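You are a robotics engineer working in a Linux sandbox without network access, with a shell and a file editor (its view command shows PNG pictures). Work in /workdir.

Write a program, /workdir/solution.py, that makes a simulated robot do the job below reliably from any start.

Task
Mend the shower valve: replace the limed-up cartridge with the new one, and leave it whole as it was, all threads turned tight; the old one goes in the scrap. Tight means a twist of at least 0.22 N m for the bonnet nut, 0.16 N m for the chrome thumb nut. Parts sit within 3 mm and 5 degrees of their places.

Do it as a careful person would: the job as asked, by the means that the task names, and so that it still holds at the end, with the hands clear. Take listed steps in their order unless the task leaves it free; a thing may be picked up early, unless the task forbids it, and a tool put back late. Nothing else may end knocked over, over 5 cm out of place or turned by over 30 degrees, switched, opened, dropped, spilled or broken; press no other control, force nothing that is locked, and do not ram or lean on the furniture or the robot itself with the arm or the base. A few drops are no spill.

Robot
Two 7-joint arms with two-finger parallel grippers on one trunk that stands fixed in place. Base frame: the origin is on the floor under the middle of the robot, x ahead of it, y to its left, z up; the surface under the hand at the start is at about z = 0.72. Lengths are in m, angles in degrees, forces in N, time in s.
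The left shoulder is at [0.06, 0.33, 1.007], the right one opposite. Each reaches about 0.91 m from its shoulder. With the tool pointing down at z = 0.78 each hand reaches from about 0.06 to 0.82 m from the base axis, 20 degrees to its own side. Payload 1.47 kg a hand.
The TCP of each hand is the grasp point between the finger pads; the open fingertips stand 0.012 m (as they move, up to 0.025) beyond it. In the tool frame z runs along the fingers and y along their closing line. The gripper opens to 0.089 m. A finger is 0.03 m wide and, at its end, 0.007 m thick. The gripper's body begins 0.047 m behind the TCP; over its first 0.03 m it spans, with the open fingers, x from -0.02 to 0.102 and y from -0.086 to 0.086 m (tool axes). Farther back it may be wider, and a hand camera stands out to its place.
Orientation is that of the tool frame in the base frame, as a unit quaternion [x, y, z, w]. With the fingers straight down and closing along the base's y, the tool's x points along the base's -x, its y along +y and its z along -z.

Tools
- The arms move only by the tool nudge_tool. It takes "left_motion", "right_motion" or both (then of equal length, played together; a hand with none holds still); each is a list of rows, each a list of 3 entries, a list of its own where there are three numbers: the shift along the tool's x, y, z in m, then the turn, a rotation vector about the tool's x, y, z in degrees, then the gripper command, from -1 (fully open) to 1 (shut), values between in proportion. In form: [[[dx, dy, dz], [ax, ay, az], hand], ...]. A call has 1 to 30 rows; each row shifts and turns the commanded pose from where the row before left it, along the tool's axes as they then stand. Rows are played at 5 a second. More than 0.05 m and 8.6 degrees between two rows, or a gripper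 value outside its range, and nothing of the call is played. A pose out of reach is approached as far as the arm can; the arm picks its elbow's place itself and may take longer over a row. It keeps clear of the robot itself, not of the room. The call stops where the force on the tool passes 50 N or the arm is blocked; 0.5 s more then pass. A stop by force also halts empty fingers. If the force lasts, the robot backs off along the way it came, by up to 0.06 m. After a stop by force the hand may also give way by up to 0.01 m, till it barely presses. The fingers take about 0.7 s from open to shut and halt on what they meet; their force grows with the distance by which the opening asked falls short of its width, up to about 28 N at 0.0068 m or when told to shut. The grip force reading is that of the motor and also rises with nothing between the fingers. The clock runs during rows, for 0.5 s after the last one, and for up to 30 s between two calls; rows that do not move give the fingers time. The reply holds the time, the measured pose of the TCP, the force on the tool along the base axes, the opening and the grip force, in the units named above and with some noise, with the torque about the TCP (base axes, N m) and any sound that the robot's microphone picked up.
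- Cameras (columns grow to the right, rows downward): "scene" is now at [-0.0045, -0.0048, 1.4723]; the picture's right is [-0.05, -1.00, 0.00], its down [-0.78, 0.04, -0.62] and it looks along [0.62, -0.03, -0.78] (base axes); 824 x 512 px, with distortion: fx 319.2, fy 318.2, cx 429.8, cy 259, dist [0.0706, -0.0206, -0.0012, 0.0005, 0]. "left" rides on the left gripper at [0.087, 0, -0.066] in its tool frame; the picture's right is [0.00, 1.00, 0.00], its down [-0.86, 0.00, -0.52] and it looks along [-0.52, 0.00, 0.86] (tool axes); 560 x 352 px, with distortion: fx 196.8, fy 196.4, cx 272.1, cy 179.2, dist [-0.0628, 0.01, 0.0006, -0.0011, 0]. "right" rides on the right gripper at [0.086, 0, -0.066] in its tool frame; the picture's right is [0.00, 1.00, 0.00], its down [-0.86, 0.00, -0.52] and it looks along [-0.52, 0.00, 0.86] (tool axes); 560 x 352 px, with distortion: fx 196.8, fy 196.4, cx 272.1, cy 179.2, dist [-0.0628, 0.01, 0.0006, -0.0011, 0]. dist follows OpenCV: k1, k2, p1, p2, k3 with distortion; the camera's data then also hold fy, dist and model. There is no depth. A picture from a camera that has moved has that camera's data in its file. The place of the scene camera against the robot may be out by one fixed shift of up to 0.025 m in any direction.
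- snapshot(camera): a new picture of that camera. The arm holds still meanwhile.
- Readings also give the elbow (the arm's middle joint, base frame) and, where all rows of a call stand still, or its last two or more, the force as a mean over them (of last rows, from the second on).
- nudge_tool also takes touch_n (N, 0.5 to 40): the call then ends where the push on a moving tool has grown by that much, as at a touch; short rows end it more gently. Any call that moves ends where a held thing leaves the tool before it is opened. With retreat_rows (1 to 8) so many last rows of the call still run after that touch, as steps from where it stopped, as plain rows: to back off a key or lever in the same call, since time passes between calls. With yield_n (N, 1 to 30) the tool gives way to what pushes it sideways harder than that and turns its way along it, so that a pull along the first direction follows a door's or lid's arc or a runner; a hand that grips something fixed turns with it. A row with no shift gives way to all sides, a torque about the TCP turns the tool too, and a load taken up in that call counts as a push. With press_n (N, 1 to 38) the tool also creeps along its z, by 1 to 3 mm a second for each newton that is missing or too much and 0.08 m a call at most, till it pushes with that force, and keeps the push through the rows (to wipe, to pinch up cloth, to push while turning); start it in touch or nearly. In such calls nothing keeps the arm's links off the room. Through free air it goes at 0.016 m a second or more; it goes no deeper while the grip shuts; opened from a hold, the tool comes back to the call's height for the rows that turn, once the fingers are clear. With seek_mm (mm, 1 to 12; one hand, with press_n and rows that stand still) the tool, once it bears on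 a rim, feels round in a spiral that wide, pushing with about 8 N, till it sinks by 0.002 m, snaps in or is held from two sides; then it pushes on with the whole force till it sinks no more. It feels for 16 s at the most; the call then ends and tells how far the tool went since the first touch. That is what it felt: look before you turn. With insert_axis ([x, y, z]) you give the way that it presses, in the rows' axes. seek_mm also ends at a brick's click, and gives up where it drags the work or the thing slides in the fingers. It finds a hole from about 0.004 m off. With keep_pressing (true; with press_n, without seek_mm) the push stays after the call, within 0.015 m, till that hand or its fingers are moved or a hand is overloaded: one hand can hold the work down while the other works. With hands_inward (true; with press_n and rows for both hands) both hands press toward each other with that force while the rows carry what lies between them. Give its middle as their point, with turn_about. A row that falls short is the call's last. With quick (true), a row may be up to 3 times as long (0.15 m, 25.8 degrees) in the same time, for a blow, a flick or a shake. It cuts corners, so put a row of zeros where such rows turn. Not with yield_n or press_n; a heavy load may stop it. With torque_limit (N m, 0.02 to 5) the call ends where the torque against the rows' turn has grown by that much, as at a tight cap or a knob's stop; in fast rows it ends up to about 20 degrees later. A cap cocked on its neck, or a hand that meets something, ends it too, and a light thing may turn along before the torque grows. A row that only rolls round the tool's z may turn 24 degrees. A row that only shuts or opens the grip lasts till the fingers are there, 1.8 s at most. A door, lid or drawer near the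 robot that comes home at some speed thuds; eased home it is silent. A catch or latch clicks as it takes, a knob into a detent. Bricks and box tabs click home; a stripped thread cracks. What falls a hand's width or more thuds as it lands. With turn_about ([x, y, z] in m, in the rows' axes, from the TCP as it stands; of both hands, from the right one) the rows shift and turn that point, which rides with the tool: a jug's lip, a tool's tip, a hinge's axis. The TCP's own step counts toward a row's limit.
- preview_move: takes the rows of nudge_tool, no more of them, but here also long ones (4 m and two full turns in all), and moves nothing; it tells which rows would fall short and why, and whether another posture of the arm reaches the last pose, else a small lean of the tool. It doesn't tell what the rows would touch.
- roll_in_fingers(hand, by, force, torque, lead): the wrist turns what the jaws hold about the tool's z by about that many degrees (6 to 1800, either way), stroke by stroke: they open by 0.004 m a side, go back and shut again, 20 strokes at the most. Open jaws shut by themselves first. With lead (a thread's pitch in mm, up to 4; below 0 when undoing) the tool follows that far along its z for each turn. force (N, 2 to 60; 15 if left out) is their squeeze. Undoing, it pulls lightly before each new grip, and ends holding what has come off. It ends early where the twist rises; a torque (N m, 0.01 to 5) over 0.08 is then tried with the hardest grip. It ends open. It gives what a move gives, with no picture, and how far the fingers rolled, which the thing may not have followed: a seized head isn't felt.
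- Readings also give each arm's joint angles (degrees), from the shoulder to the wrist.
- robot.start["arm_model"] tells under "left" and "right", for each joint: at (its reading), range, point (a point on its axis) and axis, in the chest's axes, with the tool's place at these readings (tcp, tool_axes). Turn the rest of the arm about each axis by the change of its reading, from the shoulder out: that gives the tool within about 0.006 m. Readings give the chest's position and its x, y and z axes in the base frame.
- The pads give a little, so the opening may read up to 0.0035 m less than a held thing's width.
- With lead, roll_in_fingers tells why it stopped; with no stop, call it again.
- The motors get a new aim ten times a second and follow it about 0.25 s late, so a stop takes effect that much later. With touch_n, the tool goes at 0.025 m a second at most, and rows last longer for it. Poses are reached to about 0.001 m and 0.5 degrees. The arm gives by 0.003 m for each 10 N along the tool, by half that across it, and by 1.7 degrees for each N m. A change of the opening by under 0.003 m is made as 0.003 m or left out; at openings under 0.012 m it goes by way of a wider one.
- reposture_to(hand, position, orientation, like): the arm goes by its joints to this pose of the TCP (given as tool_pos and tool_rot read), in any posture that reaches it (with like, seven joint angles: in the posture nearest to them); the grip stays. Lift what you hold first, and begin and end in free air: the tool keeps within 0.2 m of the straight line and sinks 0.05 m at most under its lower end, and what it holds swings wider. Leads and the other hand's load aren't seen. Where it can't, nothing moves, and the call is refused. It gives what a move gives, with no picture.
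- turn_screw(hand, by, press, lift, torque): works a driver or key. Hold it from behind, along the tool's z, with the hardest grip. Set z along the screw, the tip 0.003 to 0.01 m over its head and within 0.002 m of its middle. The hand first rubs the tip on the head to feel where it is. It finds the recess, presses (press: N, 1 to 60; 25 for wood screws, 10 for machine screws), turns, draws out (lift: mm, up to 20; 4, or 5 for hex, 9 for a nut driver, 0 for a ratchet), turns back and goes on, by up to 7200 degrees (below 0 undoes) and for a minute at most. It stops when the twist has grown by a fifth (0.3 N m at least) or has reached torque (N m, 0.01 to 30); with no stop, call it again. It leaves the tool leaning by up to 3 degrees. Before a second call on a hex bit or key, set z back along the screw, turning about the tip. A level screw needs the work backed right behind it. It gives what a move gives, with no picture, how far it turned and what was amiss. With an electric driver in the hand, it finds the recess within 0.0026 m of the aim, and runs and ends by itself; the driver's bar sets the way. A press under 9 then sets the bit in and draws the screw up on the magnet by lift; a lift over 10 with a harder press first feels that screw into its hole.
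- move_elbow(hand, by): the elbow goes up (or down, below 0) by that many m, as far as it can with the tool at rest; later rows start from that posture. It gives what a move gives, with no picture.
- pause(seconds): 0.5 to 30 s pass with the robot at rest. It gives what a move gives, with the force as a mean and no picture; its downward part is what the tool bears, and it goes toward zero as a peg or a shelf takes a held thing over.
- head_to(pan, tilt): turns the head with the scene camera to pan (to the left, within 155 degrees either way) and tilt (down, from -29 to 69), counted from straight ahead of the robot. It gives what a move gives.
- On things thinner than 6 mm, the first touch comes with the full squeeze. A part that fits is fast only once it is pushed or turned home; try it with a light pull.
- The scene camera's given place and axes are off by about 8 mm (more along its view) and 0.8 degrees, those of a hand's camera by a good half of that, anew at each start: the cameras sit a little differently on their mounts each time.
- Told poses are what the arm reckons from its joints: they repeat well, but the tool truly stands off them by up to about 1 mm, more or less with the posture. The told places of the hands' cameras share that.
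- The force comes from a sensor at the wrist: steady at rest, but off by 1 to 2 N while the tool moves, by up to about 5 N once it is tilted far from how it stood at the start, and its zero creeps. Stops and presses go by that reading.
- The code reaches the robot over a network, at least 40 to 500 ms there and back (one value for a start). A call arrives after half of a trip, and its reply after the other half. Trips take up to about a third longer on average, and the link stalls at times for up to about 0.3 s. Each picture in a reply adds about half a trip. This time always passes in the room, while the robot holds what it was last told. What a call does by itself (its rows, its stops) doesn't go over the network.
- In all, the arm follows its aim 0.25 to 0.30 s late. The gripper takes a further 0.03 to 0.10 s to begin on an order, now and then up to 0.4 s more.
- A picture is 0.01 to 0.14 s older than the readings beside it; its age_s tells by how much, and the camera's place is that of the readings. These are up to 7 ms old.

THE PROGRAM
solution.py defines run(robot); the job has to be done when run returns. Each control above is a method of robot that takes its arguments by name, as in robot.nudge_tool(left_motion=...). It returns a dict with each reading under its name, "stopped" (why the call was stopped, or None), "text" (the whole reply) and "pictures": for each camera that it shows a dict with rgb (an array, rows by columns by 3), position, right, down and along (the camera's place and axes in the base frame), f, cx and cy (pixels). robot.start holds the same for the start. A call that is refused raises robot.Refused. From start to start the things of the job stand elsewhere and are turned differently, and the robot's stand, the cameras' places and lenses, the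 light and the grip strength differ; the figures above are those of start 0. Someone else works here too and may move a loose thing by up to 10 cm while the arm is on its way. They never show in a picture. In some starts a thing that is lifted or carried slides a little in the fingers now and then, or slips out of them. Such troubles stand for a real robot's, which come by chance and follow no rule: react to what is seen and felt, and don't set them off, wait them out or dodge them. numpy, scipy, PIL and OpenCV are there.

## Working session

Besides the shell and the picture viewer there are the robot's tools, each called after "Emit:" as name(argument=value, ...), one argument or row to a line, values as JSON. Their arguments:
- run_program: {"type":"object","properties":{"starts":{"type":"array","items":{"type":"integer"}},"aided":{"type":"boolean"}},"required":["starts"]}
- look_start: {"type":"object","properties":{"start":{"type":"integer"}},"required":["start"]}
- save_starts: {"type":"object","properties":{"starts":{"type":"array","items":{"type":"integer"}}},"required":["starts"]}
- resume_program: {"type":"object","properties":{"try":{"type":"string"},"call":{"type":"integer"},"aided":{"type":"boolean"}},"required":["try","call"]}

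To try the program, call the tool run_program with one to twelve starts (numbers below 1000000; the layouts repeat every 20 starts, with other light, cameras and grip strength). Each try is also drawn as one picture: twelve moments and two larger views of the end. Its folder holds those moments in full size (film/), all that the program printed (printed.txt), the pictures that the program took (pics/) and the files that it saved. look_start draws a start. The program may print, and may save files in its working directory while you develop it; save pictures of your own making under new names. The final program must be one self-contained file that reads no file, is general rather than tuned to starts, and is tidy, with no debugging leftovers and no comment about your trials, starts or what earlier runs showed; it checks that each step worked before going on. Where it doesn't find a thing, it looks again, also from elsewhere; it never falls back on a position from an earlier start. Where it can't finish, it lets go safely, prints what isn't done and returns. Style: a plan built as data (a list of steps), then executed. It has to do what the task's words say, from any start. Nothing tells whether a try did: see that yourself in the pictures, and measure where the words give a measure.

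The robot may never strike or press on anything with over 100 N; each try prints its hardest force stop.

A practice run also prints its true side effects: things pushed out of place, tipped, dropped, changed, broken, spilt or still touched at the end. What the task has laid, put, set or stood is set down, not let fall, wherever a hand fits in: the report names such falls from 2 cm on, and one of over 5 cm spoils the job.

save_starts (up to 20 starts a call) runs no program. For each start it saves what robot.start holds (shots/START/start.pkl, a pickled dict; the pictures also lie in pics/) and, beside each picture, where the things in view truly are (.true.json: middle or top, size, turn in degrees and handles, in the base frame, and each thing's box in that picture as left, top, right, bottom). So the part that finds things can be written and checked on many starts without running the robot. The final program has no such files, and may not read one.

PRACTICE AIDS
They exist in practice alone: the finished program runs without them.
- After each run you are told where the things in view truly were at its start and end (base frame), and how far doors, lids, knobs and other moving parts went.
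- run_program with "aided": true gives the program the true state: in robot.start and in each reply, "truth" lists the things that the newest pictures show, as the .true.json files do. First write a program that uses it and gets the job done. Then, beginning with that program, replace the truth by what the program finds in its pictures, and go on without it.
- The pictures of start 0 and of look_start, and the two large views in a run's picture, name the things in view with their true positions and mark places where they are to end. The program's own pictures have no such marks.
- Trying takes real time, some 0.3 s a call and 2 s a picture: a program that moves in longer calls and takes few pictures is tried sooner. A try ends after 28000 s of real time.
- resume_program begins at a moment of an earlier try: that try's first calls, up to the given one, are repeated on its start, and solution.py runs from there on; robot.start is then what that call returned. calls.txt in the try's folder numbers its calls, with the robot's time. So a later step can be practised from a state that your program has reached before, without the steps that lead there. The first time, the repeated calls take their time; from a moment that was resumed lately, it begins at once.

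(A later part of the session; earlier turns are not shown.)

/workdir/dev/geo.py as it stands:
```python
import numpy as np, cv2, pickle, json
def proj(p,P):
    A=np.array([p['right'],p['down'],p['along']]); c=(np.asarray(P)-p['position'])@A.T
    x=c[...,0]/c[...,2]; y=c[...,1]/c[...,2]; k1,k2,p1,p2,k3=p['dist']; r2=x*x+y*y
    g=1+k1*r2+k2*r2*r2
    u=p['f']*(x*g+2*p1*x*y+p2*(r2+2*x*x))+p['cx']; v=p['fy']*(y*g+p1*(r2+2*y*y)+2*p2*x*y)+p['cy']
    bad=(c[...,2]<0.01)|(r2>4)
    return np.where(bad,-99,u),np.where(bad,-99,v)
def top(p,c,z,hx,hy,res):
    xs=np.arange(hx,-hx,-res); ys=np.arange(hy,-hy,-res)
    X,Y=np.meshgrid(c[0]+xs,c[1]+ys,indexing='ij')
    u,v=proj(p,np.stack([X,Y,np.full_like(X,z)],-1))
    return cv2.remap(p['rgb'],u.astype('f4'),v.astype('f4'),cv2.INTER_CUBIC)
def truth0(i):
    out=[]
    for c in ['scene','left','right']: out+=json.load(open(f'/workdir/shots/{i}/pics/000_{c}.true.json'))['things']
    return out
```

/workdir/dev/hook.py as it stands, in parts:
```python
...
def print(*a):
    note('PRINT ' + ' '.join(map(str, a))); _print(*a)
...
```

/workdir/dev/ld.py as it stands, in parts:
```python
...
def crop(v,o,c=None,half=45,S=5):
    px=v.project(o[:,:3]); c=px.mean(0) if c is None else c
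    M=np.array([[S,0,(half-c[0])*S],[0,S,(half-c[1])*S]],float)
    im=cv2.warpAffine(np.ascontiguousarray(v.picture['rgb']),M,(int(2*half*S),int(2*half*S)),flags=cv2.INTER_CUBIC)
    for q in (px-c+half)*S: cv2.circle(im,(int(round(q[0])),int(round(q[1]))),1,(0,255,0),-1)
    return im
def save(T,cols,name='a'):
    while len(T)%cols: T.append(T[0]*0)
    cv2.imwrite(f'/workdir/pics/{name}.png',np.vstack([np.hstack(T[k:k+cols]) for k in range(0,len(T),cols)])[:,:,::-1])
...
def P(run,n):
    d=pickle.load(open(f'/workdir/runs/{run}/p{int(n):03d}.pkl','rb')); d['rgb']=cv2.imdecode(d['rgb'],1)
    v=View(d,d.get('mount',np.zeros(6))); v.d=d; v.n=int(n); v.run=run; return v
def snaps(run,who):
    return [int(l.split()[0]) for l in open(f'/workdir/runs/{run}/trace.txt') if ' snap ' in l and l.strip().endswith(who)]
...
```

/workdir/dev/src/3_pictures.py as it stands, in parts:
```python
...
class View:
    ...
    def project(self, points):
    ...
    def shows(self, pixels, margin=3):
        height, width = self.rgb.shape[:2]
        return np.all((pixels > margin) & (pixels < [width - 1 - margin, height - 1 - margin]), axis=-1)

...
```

```bash
cd /workdir/runs; grep -h -E "JOINTS.*elbow" 021_*/trace.txt | head -24; grep -h FELL 021_*/trace.txt | cut -c1-190; for s in 2 3; do echo; grep -B3 -A8 "left the tool" 021_start$s/trace.txt | cut -c1-230; done
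```

```text
      * JOINTS pitch 89 [-37.4, 47.6, -7.2, 104.0, 65.3, 107.0, -156.9] elbow [0.256, 0.4879, 1.166]
      * JOINTS pitch 73 [-61.6, 50.3, 31.0, 96.1, 42.7, 77.4, -135.3] elbow [0.205, 0.5409, 1.16]
      * JOINTS pitch 78 [-4.2, 41.9, -29.9, 112.7, 69.3, 107.8, -161.3] elbow [0.2869, 0.373, 1.1951]
      * JOINTS pitch 74 [69.7, -96.9, -101.3, 113.0, -25.5, 66.9, -91.5] elbow [0.0081, -0.6201, 0.9621]
      * JOINTS pitch 0 [54.6, 23.8, -32.0, 122.2, 19.8, 38.9, -104.1] elbow [0.175, 0.217, 1.257]
      * JOINTS pitch 85 [-15.5, 49.4, -12.9, 97.7, 69.6, 107.1, -153.1] elbow [0.3029, 0.4099, 1.159]
      * JOINTS pitch 96 [-11.7, 96.7, 44.0, 21.0, 42.3, 104.8, -110.7] elbow [0.3479, 0.353, 0.9351]
      * JOINTS pitch 74 [88.9, -98.6, -100.5, 111.0, -26.6, 67.7, -90.8] elbow [0.1063, -0.6193, 0.954]
      * JOINTS pitch 98 [-37.9, 64.9, -17.5, 81.5, 83.2, 122.7, -148.8] elbow [0.2759, 0.5189, 1.0862]
      * JOINTS pitch 70 [-34.7, 59.2, -13.1, 69.9, 70.4, 99.0, -135.5] elbow [0.282, 0.4981, 1.1129]
      * JOINTS pitch 63 [-21.7, 36.1, -16.2, 106.4, 62.1, 88.6, -148.2] elbow [0.2531, 0.4231, 1.2138]
      * JOINTS pitch 74 [-45.4, 42.9, 17.5, 103.3, 51.6, 83.9, -144.0] elbow [0.2372, -0.4869, 1.1881]
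      * JOINTS pitch 0 [48.3, 29.5, -39.5, 117.0, 27.3, 42.8, -108.6] elbow [0.2041, 0.218, 1.242]
      * JOINTS pitch 67 [-23.9, 44.9, -9.2, 92.0, 62.8, 91.1, -142.4] elbow [0.2789, 0.436, 1.1779]
      * JOINTS pitch 62 [-15.4, 77.9, 20.4, 33.8, 38.3, 90.8, -112.9] elbow [0.351, 0.3909, 1.0202]
      * JOINTS pitch 91 [-24.2, 58.4, 10.9, 86.3, 61.6, 100.6, -144.4] elbow [0.3161, -0.4339, 1.1169]
      * JOINTS pitch 81 [-38.9, 46.2, 7.0, 99.3, 58.4, 94.0, -147.4] elbow [0.2569, 0.4801, 1.1721]
      * JOINTS pitch 76 [-54.7, 61.7, 36.3, 81.9, 37.6, 80.1, -128.4] elbow [0.2461, 0.539, 1.109]
      * JOINTS pitch 77 [-66.6, 61.7, 54.6, 107.1, 23.4, 68.8, -126.9] elbow [0.208, 0.5631, 1.1191]
      * JOINTS pitch 91 [-62.7, 59.3, 18.9, 87.3, 56.0, 96.8, -142.2] elbow [0.202, -0.5688, 1.1141]
      * JOINTS pitch 0 [-8.1, 37.6, 38.8, 104.7, -30.6, 48.7, -70.2] elbow [0.2741, 0.327, 1.2141]
      * JOINTS pitch 69 [-26.0, 46.5, 13.7, 92.6, 51.6, 83.2, -138.2] elbow [0.2879, 0.4268, 1.1721]
      * JOINTS pitch 72 [2.2, 64.4, 24.7, 46.5, 3.1, 74.3, -97.0] elbow [0.344, 0.297, 1.0912]
      * JOINTS pitch 94 [-30.6, 56.4, -12.5, 91.4, 74.1, 115.1, -152.4] elbow [0.289, 0.4789, 1.126]
      * FELL {'name': 'shower handle', 'centre': [0.535, 0.312, 0.737], 'size': [0.044, 0.084, 0.03], 'yaw': -43.0, 'tilt': 90, 'foot_top_z': [0.705, 0.769]}
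      * FELL {'name': 'stop ring', 'centre': [0.569, 0.476, 0.725], 'size': [0.032, 0.032, 0.011], 'yaw': 100.0, 'tilt': 180, 'foot_top_z': [0.72, 0.731]}
      * FELL {'name': 'chrome thumb nut', 'centre': [0.482, 0.453, 0.727], 'size': [0.024, 0.024, 0.014], 'yaw': -92.0, 'tilt': 180, 'foot_top_z': [0.72, 0.734]}
      * FELL {'name': 'shower handle', 'centre': [0.646, 0.681, 0.735], 'size': [0.044, 0.084, 0.03], 'yaw': -17.0, 'tilt': 180, 'foot_top_z': [0.72, 0.75]}
      * FELL {'name': 'stop ring', 'centre': [0.62, 0.565, 0.725], 'size': [0.032, 0.032, 0.011], 'yaw': 109.0, 'tilt': 180, 'foot_top_z': [0.72, 0.731]}
      * FELL {'name': 'chrome thumb nut', 'centre': [0.542, 0.394, 0.727], 'size': [0.024, 0.024, 0.014], 'yaw': 73.0, 'tilt': 0, 'foot_top_z': [0.72, 0.734]}
      * FELL {'name': 'shower handle', 'centre': [0.573, 0.48, 0.735], 'size': [0.044, 0.084, 0.03], 'yaw': -11.0, 'tilt': 180, 'foot_top_z': [0.72, 0.75]}
      * FELL {'name': 'stop ring', 'centre': [0.623, 0.423, 0.725], 'size': [0.032, 0.032, 0.011], 'yaw': 97.0, 'tilt': 180, 'foot_top_z': [0.72, 0.731]}
      * FELL {'name': 'chrome thumb nut', 'centre': [0.542, 0.367, 0.727], 'size': [0.024, 0.024, 0.014], 'yaw': -132.0, 'tilt': 0, 'foot_top_z': [0.72, 0.734]}
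      * FELL {'name': 'chrome thumb nut', 'centre': [0.574, -0.456, 0.727], 'size': [0.024, 0.024, 0.014], 'yaw': 40.0, 'tilt': 180, 'foot_top_z': [0.72, 0.734]}
      * FELL {'name': 'face plate', 'centre': [0.566, 0.085, 0.754], 'size': [0.163, 0.164, 0.02], 'yaw': -117.0, 'tilt': 17, 'foot_top_z': [0.71, 0.798]}
      * FELL {'name': 'bonnet nut', 'centre': [0.61, 0.353, 0.735], 'size': [0.053, 0.053, 0.029], 'yaw': 80.0, 'tilt': 180, 'foot_top_z': [0.72, 0.749]}
      * FELL {'name': 'limed-up cartridge', 'centre': [0.703, 0.044, 0.77], 'size': [0.035, 0.039, 0.1], 'yaw': -109.0, 'tilt': 0, 'foot_top_z': [0.72, 0.82]}
      * FELL {'name': 'shower handle', 'centre': [0.656, 0.293, 0.735], 'size': [0.044, 0.084, 0.03], 'yaw': 173.0, 'tilt': 180, 'foot_top_z': [0.72, 0.75]}
      * FELL {'name': 'stop ring', 'centre': [0.632, 0.363, 0.725], 'size': [0.032, 0.032, 0.011], 'yaw': 68.0, 'tilt': 180, 'foot_top_z': [0.72, 0.731]}
      * FELL {'name': 'chrome thumb nut', 'centre': [0.534, 0.205, 0.727], 'size': [0.024, 0.024, 0.014], 'yaw': -81.0, 'tilt': 180, 'foot_top_z': [0.72, 0.734]}
      * FELL {'name': 'chrome thumb nut', 'centre': [0.58, -0.362, 0.727], 'size': [0.024, 0.024, 0.014], 'yaw': -158.0, 'tilt': 0, 'foot_top_z': [0.72, 0.734]}
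      * FELL {'name': 'face plate', 'centre': [0.588, 0.156, 0.751], 'size': [0.163, 0.164, 0.02], 'yaw': -115.0, 'tilt': 15, 'foot_top_z': [0.719, 0.784]}
      * FELL {'name': 'bonnet nut', 'centre': [0.586, 0.38, 0.735], 'size': [0.053, 0.053, 0.029], 'yaw': -14.0, 'tilt': 180, 'foot_top_z': [0.72, 0.749]}
      * FELL {'name': 'limed-up cartridge', 'centre': [0.721, 0.095, 0.77], 'size': [0.035, 0.039, 0.1], 'yaw': -106.0, 'tilt': 0, 'foot_top_z': [0.72, 0.82]}
      * FELL {'name': 'new cartridge', 'centre': [0.574, -0.326, 0.738], 'size': [0.035, 0.039, 0.1], 'yaw': -69.0, 'tilt': 89, 'foot_top_z': [0.72, 0.757]}
      * FELL {'name': 'shower handle', 'centre': [0.405, 0.385, 0.735], 'size': [0.044, 0.084, 0.03], 'yaw': 31.0, 'tilt': 0, 'foot_top_z': [0.72, 0.75]}
      * FELL {'name': 'stop ring', 'centre': [0.459, 0.404, 0.725], 'size': [0.032, 0.032, 0.011], 'yaw': 127.0, 'tilt': 180, 'foot_top_z': [0.72, 0.731]}
      * FELL {'name': 'chrome thumb nut', 'centre': [0.354, 0.28, 0.727], 'size': [0.024, 0.024, 0.014], 'yaw': -80.0, 'tilt': 180, 'foot_top_z': [0.72, 0.734]}
      * FELL {'name': 'chrome thumb nut', 'centre': [0.385, -0.301, 0.727], 'size': [0.024, 0.024, 0.014], 'yaw': -108.0, 'tilt': 0, 'foot_top_z': [0.72, 0.734]}
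      * FELL {'name': 'face plate', 'centre': [0.364, 0.187, 0.753], 'size': [0.163, 0.164, 0.02], 'yaw': -116.0, 'tilt': 17, 'foot_top_z': [0.71, 0.797]}
      * FELL {'name': 'bonnet nut', 'centre': [-1.095, 0.908, 0.028], 'size': [0.053, 0.053, 0.029], 'yaw': -3.0, 'tilt': 90, 'foot_top_z': [-0.006, 0.061]}
      * FELL {'name': 'limed-up cartridge', 'centre': [0.525, 0.169, 0.737], 'size': [0.035, 0.039, 0.1], 'yaw': 164.0, 'tilt': 90, 'foot_top_z': [0.715, 0.759]}
      * FELL {'name': 'new cartridge', 'centre': [0.357, -0.278, 0.736], 'size': [0.035, 0.039, 0.1], 'yaw': 6.0, 'tilt': 90, 'foot_top_z': [0.71, 0.762]}
      * FELL {'name': 'shower handle', 'centre': [0.478, 0.507, 0.735], 'size': [0.044, 0.084, 0.03], 'yaw': -24.0, 'tilt': 180, 'foot_top_z': [0.72, 0.75]}
      * FELL {'name': 'stop ring', 'centre': [0.522, 0.465, 0.725], 'size': [0.032, 0.032, 0.011], 'yaw': 104.0, 'tilt': 180, 'foot_top_z': [0.72, 0.731]}

        T chrome thumb nut 0.575 -0.040 0.842 y-50 t0
100 t384 l _run_code>_tip>travel p 0.5340 0.2685 0.8595 e 0.1 0.2 91.9 F -0.2 0.0 0.1 Tz 0.00 g 0.0240 0 j7 -81 
        T chrome thumb nut 0.534 0.275 0.805 y92 t5
101 t385 l _run_code>_tip>travel p 0.5343 0.2717 0.8597 e 0.1 0.2 89.9 F -0.2 0.3 -0.1 Tz 0.00 g 0.0000 22 j7 -83 heard: thud | stopped in row 1 (left hand): the held thing left the tool; the commanded pose is now the measured one
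        T chrome thumb nut 0.558 0.091 0.728 y-76 t176
        T chrome thumb nut 0.575 -0.160 0.814 y-90 t0
      * PRINT undo the left thumb nut: the left thumb nut slipped out of the fingers
102 t386 l _run_code>back_off>jaws p 0.5342 0.2714 0.8597 e 0.1 0.2 89.9 F -0.1 0.2 -0.1 Tz 0.00 g 0.0140 0 j7 -83 
103 t388 l _run_code>back_off>feel p 0.5347 0.2715 0.8995 e 0.1 0.2 89.9 F -0.1 0.0 -0.3 Tz -0.01 g 0.0140 0 j7 -83 
104 t390 l _run_code>recover>travel p 0.5105 0.3132 0.9098 e -0.1 0.4 120.3 F 0.0 0.0 -0.2 Tz -0.01 g 0.0140 0 j7 -58 
105 snap left _run_module_as_main>_run_code>recover
      * recover [(None, 0.25), (None, 0.25), (None, 0.25), (None, 0.25), (None, 0.25)]
--
200 t766 l lift_off>grip>settle p 0.5756 -0.1008 0.8343 e 0.1 0.1 90.2 F -0.4 -0.4 0.2 Tz 0.00 g 0.0560 0 j7 -36 
201 t767 l lift_off>grip>settle p 0.5752 -0.1006 0.8343 e 0.1 0.1 90.2 F -0.4 -0.5 0.0 Tz -0.01 g 0.0560 0 j7 -36 
202 t768 l lift_off>grip>jaws p 0.5751 -0.1008 0.8343 e 0.2 0.1 90.2 F -0.2 -0.6 0.1 Tz -0.01 g 0.0405 28 j7 -36 
203 t771 l _tip>lift_off>feel p 0.5745 -0.1003 0.8848 e 0.0 0.3 90.3 F -0.7 -0.3 -0.2 Tz 0.00 g 0.0000 20 j7 -37 stopped in row 11 (left hand): the held thing left the tool; the commanded pose is now the measured one
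      * PRINT take off the face plate: the face plate slipped out of the fingers
204 t772 l _run_code>back_off>jaws p 0.5744 -0.1005 0.8851 e 0.0 0.3 90.2 F -0.6 -0.3 0.0 Tz 0.00 g 0.0140 0 j7 -37 
205 t774 l _run_code>back_off>feel p 0.5747 -0.1002 0.9256 e 0.0 0.3 90.2 F -0.7 -0.6 -0.1 Tz -0.01 g 0.0140 0 j7 -38 
206 t776 l _run_code>recover>travel p 0.5514 -0.0591 0.9109 e -0.0 0.3 120.0 F -0.7 -0.5 0.2 Tz 0.00 g 0.0140 0 j7 -10 
207 snap left _run_module_as_main>_run_code>recover
      * recover [(None, 0.25), (None, 0.25), (array([ 0.576, -0.1  ,  0.804]), 0.4), (None, 0.25)]
208 t779 l lift_off>grip>jaws p 0.5509 -0.0593 0.9104 e -0.0 0.3 119.9 F -0.8 -0.4 0.1 Tz -0.01 g 0.0565 0 j7 -10 
209 t781 l lift_off>grip>travel p 0.5746 -0.1003 0.8707 e -0.2 -0.0 89.8 F -0.6 -0.3 0.2 Tz -0.01 g 0.0565 0 j7 -37 
--
298 t1064 r _tip>grip>settle p 0.5106 -0.2979 0.8151 e -0.2 -0.2 127.1 F 0.5 -0.7 -0.3 Tz 0.02 g 0.0260 0 j7 51 
299 t1065 r _tip>grip>jaws p 0.5105 -0.2980 0.8150 e -0.2 -0.2 127.1 F 0.5 -0.8 -0.2 Tz 0.01 g 0.0100 28 j7 51 
        T new cartridge 0.512 -0.296 0.770 y127 t0
300 t1068 r _run_code>_tip>travel p 0.5369 -0.3309 0.8613 e -0.3 0.0 -177.3 F 0.8 -0.4 -0.5 Tz 0.00 g 0.0000 23 j7 -7 stopped in row 11 (right hand): the held thing left the tool; the commanded pose is now the measured one
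        T new cartridge 0.593 -0.303 0.736 y98 t90
      * PRINT fit the new cartridge: the new cartridge slipped out of the fingers
301 t1069 r _run_code>back_off>jaws p 0.5368 -0.3311 0.8612 e -0.3 0.0 -177.3 F 0.6 -0.6 -0.6 Tz 0.00 g 0.0140 0 j7 -7 
302 t1071 r _run_code>back_off>feel p 0.5364 -0.3309 0.9011 e -0.3 0.1 -177.3 F 0.9 -0.8 -0.4 Tz 0.01 g 0.0140 0 j7 -5 
303 t1074 r _run_code>recover>travel p 0.5127 -0.3711 0.9100 e -0.0 0.2 -120.0 F 0.8 -0.5 -0.2 Tz 0.00 g 0.0140 0 j7 -66 
304 snap right _run_module_as_main>_run_code>recover
      * recover [(None, 0.25), (None, 0.25), (None, 0.25), (None, 0.25)]
305 t1078 r _run_code>recover>travel p 0.4958 -0.3068 0.9090 e 0.2 0.1 149.7 F 0.6 -0.7 -0.4 Tz 0.00 g 0.0140 0 j7 34 

100 t380 l lift_off>unscrew>jaws p 0.5759 0.0104 0.8454 e -0.3 -0.6 -30.1 F 0.4 -0.6 -0.5 Tz 0.00 g 0.0242 27 j7 172 
101 t382 l _tip>lift_off>feel p 0.5757 0.0103 0.8613 e -0.2 -0.5 -30.2 F 0.1 -0.2 -0.5 Tz 0.01 g 0.0242 28 j7 172 
        T chrome thumb nut 0.575 0.010 0.842 y-30 t0
102 t389 l _run_code>_tip>travel p 0.5376 0.3092 0.8619 e -0.3 -0.4 104.7 F 0.3 -0.1 -0.2 Tz 0.01 g 0.0000 21 j7 -73 heard: thud | stopped in row 30 (left hand): the held thing left the tool; the commanded pose is now the measured
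        T chrome thumb nut 0.529 0.381 0.732 y96 t51
      * PRINT undo the left thumb nut: the left thumb nut slipped out of the fingers
103 t390 l _run_code>back_off>jaws p 0.5376 0.3092 0.8619 e -0.3 -0.4 104.7 F 0.3 -0.1 -0.2 Tz 0.01 g 0.0140 0 j7 -73 
        T chrome thumb nut 0.532 0.391 0.727 y117 t0
        T chrome thumb nut 0.575 -0.110 0.814 y-90 t0
104 t392 l _run_code>back_off>feel p 0.5376 0.3091 0.9023 e -0.3 -0.4 104.7 F 0.3 -0.1 -0.1 Tz 0.00 g 0.0140 0 j7 -72 
105 t393 l _run_code>recover>travel p 0.5138 0.3500 0.9111 e -0.1 -0.1 120.1 F 0.4 -0.3 0.0 Tz 0.01 g 0.0140 0 j7 -62 
106 snap left _run_module_as_main>_run_code>recover
--
111 t403 l _tip>grip>feel p 0.5331 0.3914 0.7476 e 0.0 0.0 120.0 F 0.3 -0.1 0.0 Tz 0.02 g 0.0402 0 j7 -71 
112 t403 l _tip>grip>settle p 0.5334 0.3912 0.7465 e 0.0 0.0 120.0 F 0.2 -0.2 -0.1 Tz 0.02 g 0.0402 0 j7 -71 
113 t404 l _tip>grip>jaws p 0.5334 0.3913 0.7465 e 0.0 0.0 120.0 F 0.2 -0.1 -0.1 Tz 0.02 g 0.0246 28 j7 -71 
114 t406 l _run_code>_tip>travel p 0.5348 0.3806 0.7914 e 0.1 -0.1 115.2 F -0.4 -0.7 -0.1 Tz 0.00 g 0.0000 23 j7 -73 stopped in row 5 (left hand): the held thing left the tool; the commanded pose is now the measured one
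        T chrome thumb nut 0.553 0.355 0.727 y-61 t180
      * PRINT undo the left thumb nut: the left thumb nut slipped out of the fingers
115 t407 l _run_code>back_off>jaws p 0.5347 0.3805 0.7913 e 0.1 -0.1 115.2 F 0.1 -0.2 -0.1 Tz 0.00 g 0.0140 0 j7 -73 
116 t409 l _run_code>back_off>feel p 0.5341 0.3807 0.8315 e 0.1 -0.1 115.2 F 0.4 -0.4 -0.2 Tz 0.01 g 0.0140 0 j7 -72 
117 t412 l _run_code>recover>travel p 0.5109 0.4212 0.9105 e -0.2 -0.1 120.0 F 0.5 -0.4 -0.2 Tz 0.00 g 0.0140 0 j7 -72 
118 snap left _run_module_as_main>_run_code>recover
      * recover [(array([0.554, 0.355, 0.721]), 0.97), (array([0.554, 0.354, 0.741]), 0.54), (None, 0.25), (None, 0.25), (None, 0.25)]
119 t415 l locate>look_for>travel p 0.5131 0.4253 0.8104 e -0.1 -0.1 120.0 F 0.3 -0.3 0.3 Tz 0.02 g 0.0140 0 j7 -74 
```

```bash
cd /workdir/dev; cat > t_f3.py <<'E'
from ld import *
import ast
CASES=[]
for s in range(6):
    run=f'021_start{s}'; Ls=open(f'/workdir/runs/{run}/trace.txt').read().split('\n')
    for i,l in enumerate(Ls):
        if 'FELL' in l:
            t=ast.literal_eval(l.split('FELL ')[1])
            if t['centre'][2]<0.7: continue
            before=[int(x.split()[0]) for x in Ls[:i] if ' snap ' in x][-3:]; after=[int(x.split()[0]) for x in Ls[i:] if ' snap ' in x][:3]
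            CASES.append((run,t,before,after))
if __name__=='__main__':
    T=[]; seen={}
    for run,t,b,a in CASES:
        k=(t['name'],round(t['tilt']/90)); seen[k]=seen.get(k,0)+1
        if seen[k]>1 and not (k[1]==2 and seen[k]==2): continue
        print(run,t['name'],t['tilt'])
        for n in a:
            v=P(run,n); c=np.array([t['centre']]); half=max(t['size'])*0.75*197/np.linalg.norm(c-v.position)
            T.append(cv2.resize(crop(v,c,half=half,S=270/(2*half)),(270,270)))
    save(T,6)
E
python3 t_f3.py
```

```text
021_start0 shower handle 90
021_start0 stop ring 180
021_start0 chrome thumb nut 180
021_start1 shower handle 180
021_start1 stop ring 180
021_start1 chrome thumb nut 0
021_start2 shower handle 180
021_start2 chrome thumb nut 180
021_start2 face plate 17
021_start2 bonnet nut 180
021_start2 limed-up cartridge 0
021_start3 bonnet nut 180
021_start3 new cartridge 89
021_start4 shower handle 0
021_start4 limed-up cartridge 90
```

View /workdir/pics/a.png

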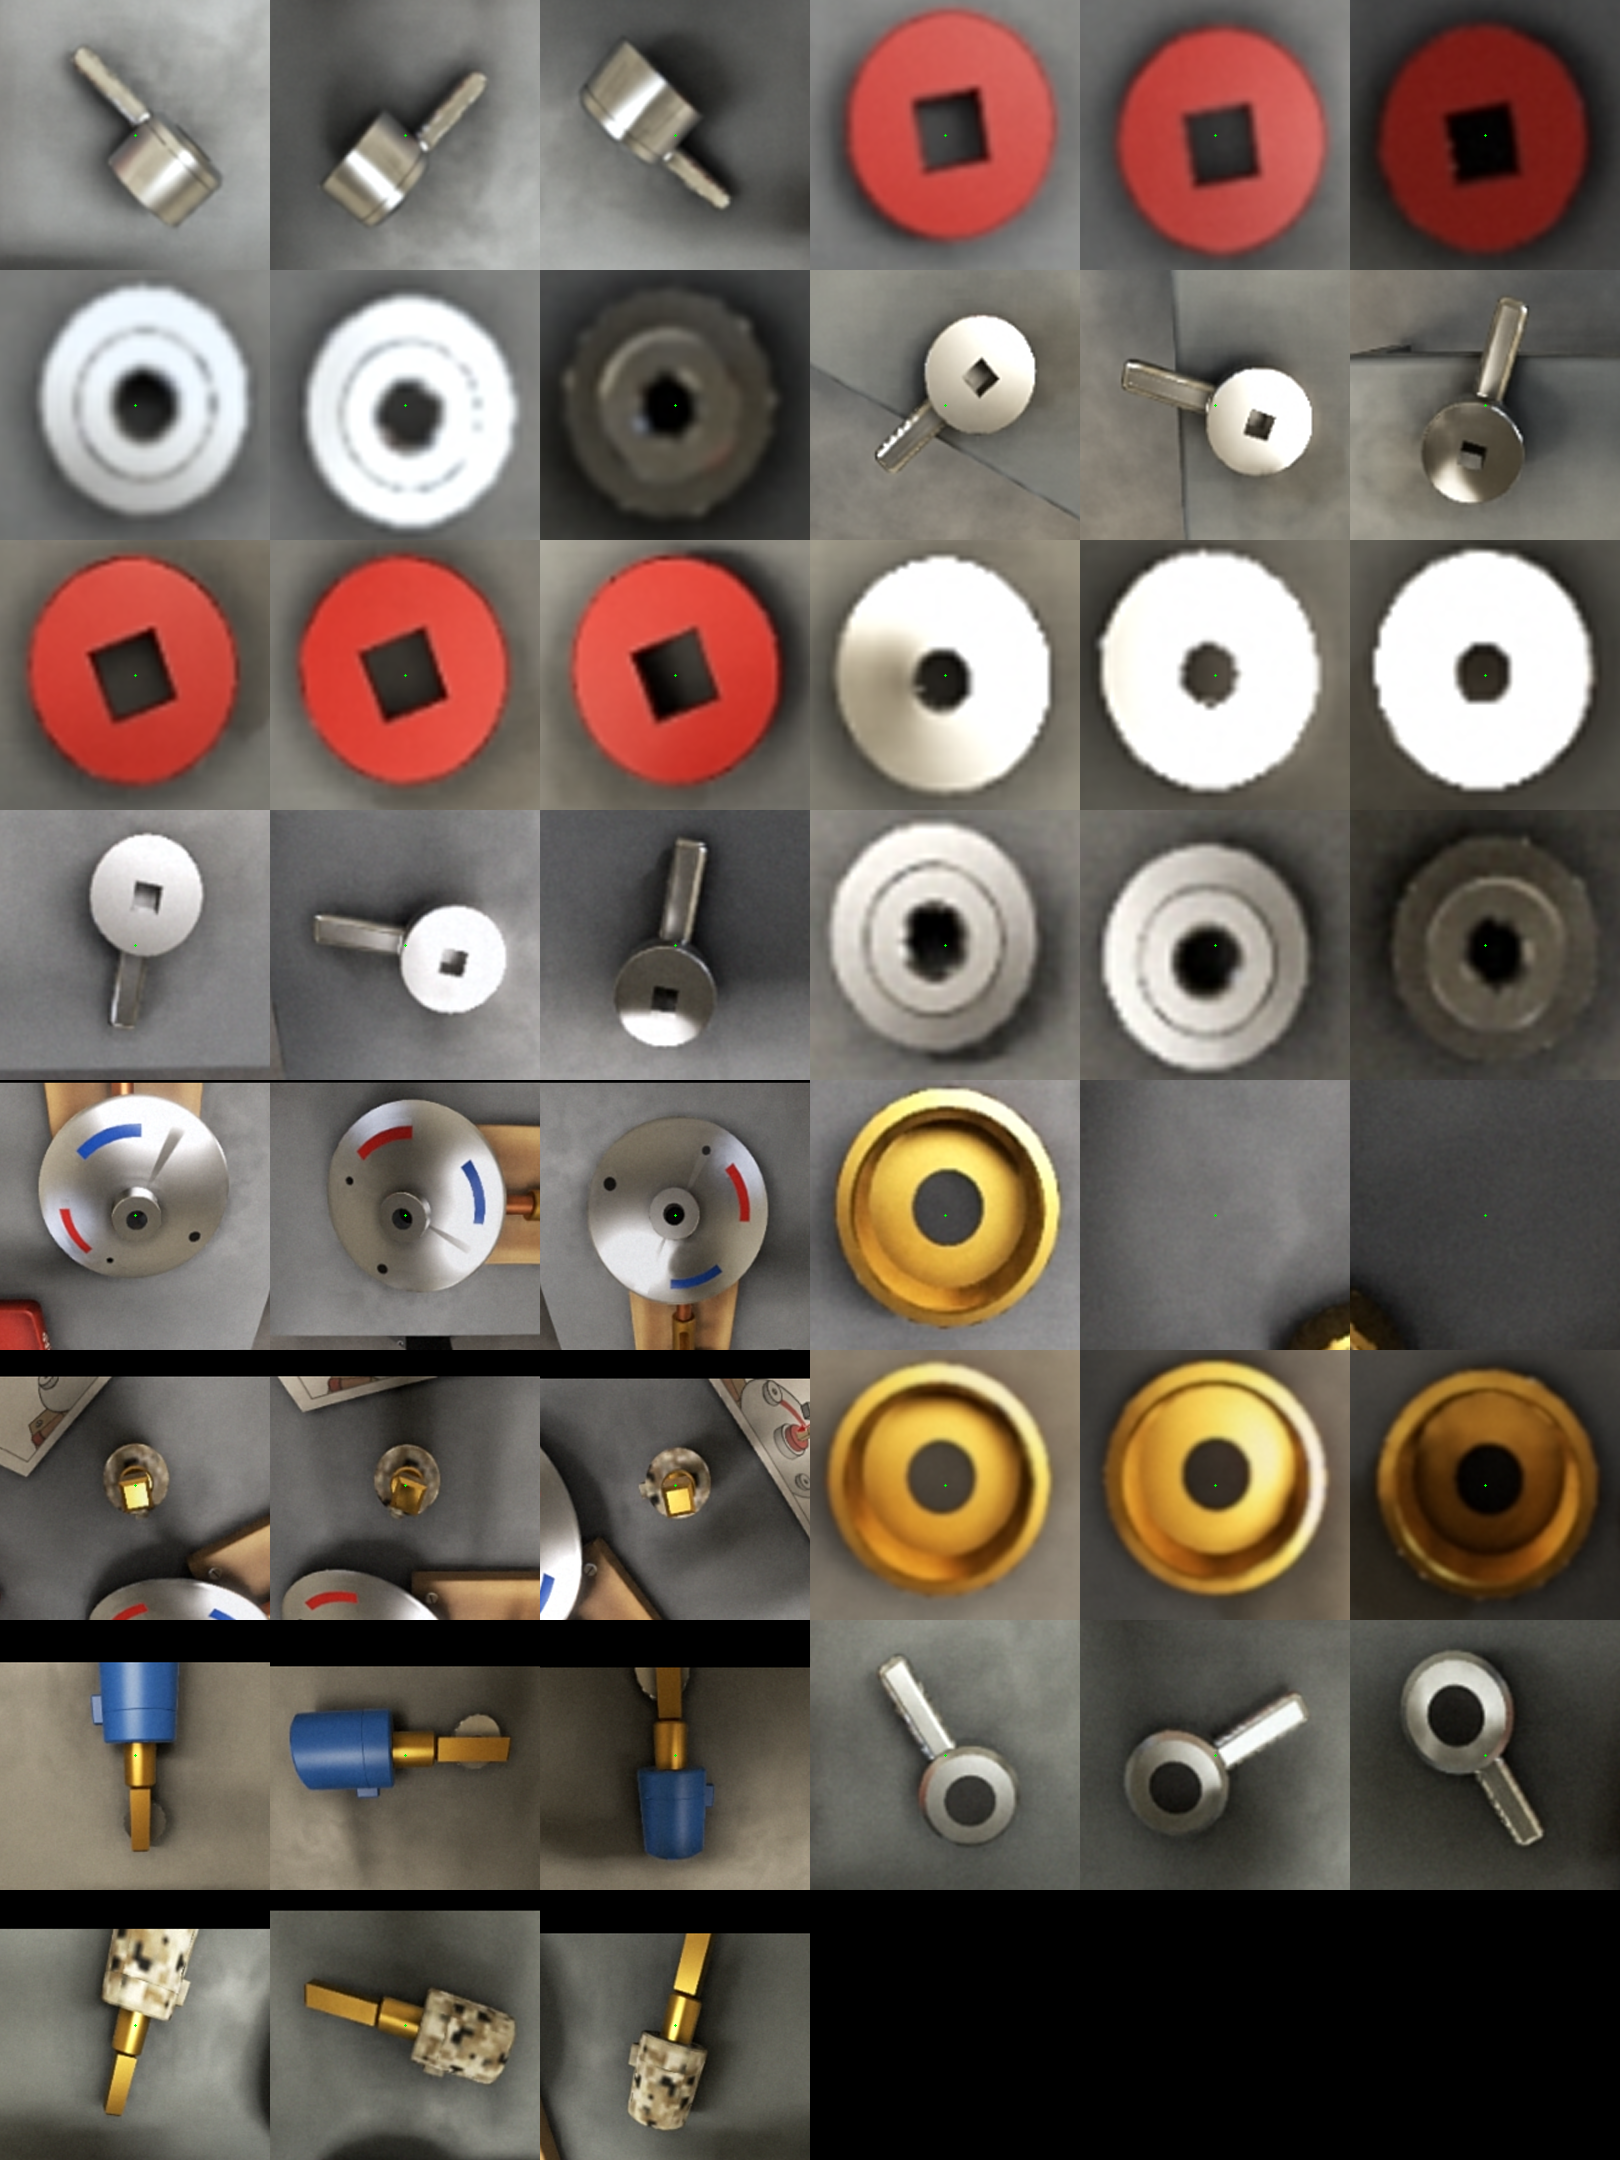

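```bash
cd /workdir/dev; cat > t_f4.py <<'E'
from t_f3 import *
T=[]
for run in ['019_start32','019_start34','019_start35']:
    for n in snaps(run,'look_for'):
        v=P(run,n)
        if v.d['step'].endswith('ring'):
            t=[t for t in v.d['truth'] if t['name']=='stop ring'][0]; c=np.array([t['centre']]); half=0.032*0.75*197/np.linalg.norm(c-v.position)
            T.append(cv2.resize(crop(v,c,half=half,S=270/(2*half)),(270,270))); break
for run,t,b,a in CASES:
    if t['name']=='stop ring' and len(T)<6:
        v=P(run,a[0]); c=np.array([t['centre']]); half=0.032*0.75*197/np.linalg.norm(c-v.position)
        T.append(cv2.resize(crop(v,c,half=half,S=270/(2*half)),(270,270)))
# oblique views
for name in ['stop ring','chrome thumb nut','bonnet nut','shower handle']:
  for tilt in (0,180):
    R=[]
    for s in range(6):
        run=f'021_start{s}'
        for f in sorted(glob.glob(f'/workdir/runs/{run}/p*.pkl'))[11:]:
            v=P(run,f[-7:-4])
            for t in v.d['truth'] or []:
                if t['name']==name and t['tilt']==tilt and t['centre'][2]<0.75 and 'box' in t:
                    c=np.array([t['centre']]); d=v.position-c[0]; px=v.project(c)
                    if v.shows(px,25)[0] and not (px[0,1]>200 and abs(px[0,0]-272)<110): R.append((np.hypot(*d[:2])/np.linalg.norm(d)**2,run,v.n,t))
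    for _,run,n,t in sorted(R,key=lambda r:-r[0])[:3]:
        v=P(run,n); c=np.array([t['centre']]); half=max(t['size'])*0.9*197/((c[0]-v.position)@v.axes[2])
        T.append(cv2.resize(crop(v,c,half=half,S=270/(2*half)),(270,270)))
    while len(T)%3: T.append(T[0]*0)
save(T,6)
E
python3 t_f4.py
```

```text
(no output)
```

View /workdir/pics/a.png

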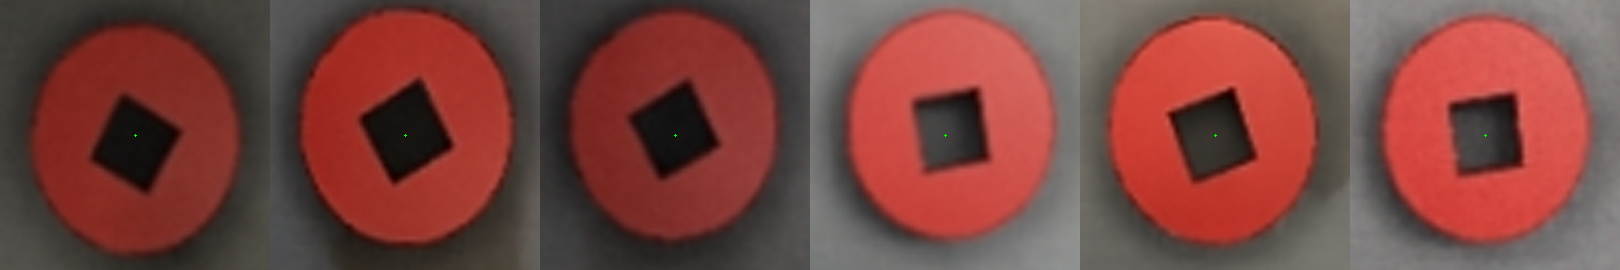

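```bash
cd /workdir/dev; sed -i "s/ and 'box' in t//" t_f4.py; sed -i "s/^# oblique views/T=[]/" t_f4.py; python3 t_f4.py
```

```text
(no output)
```

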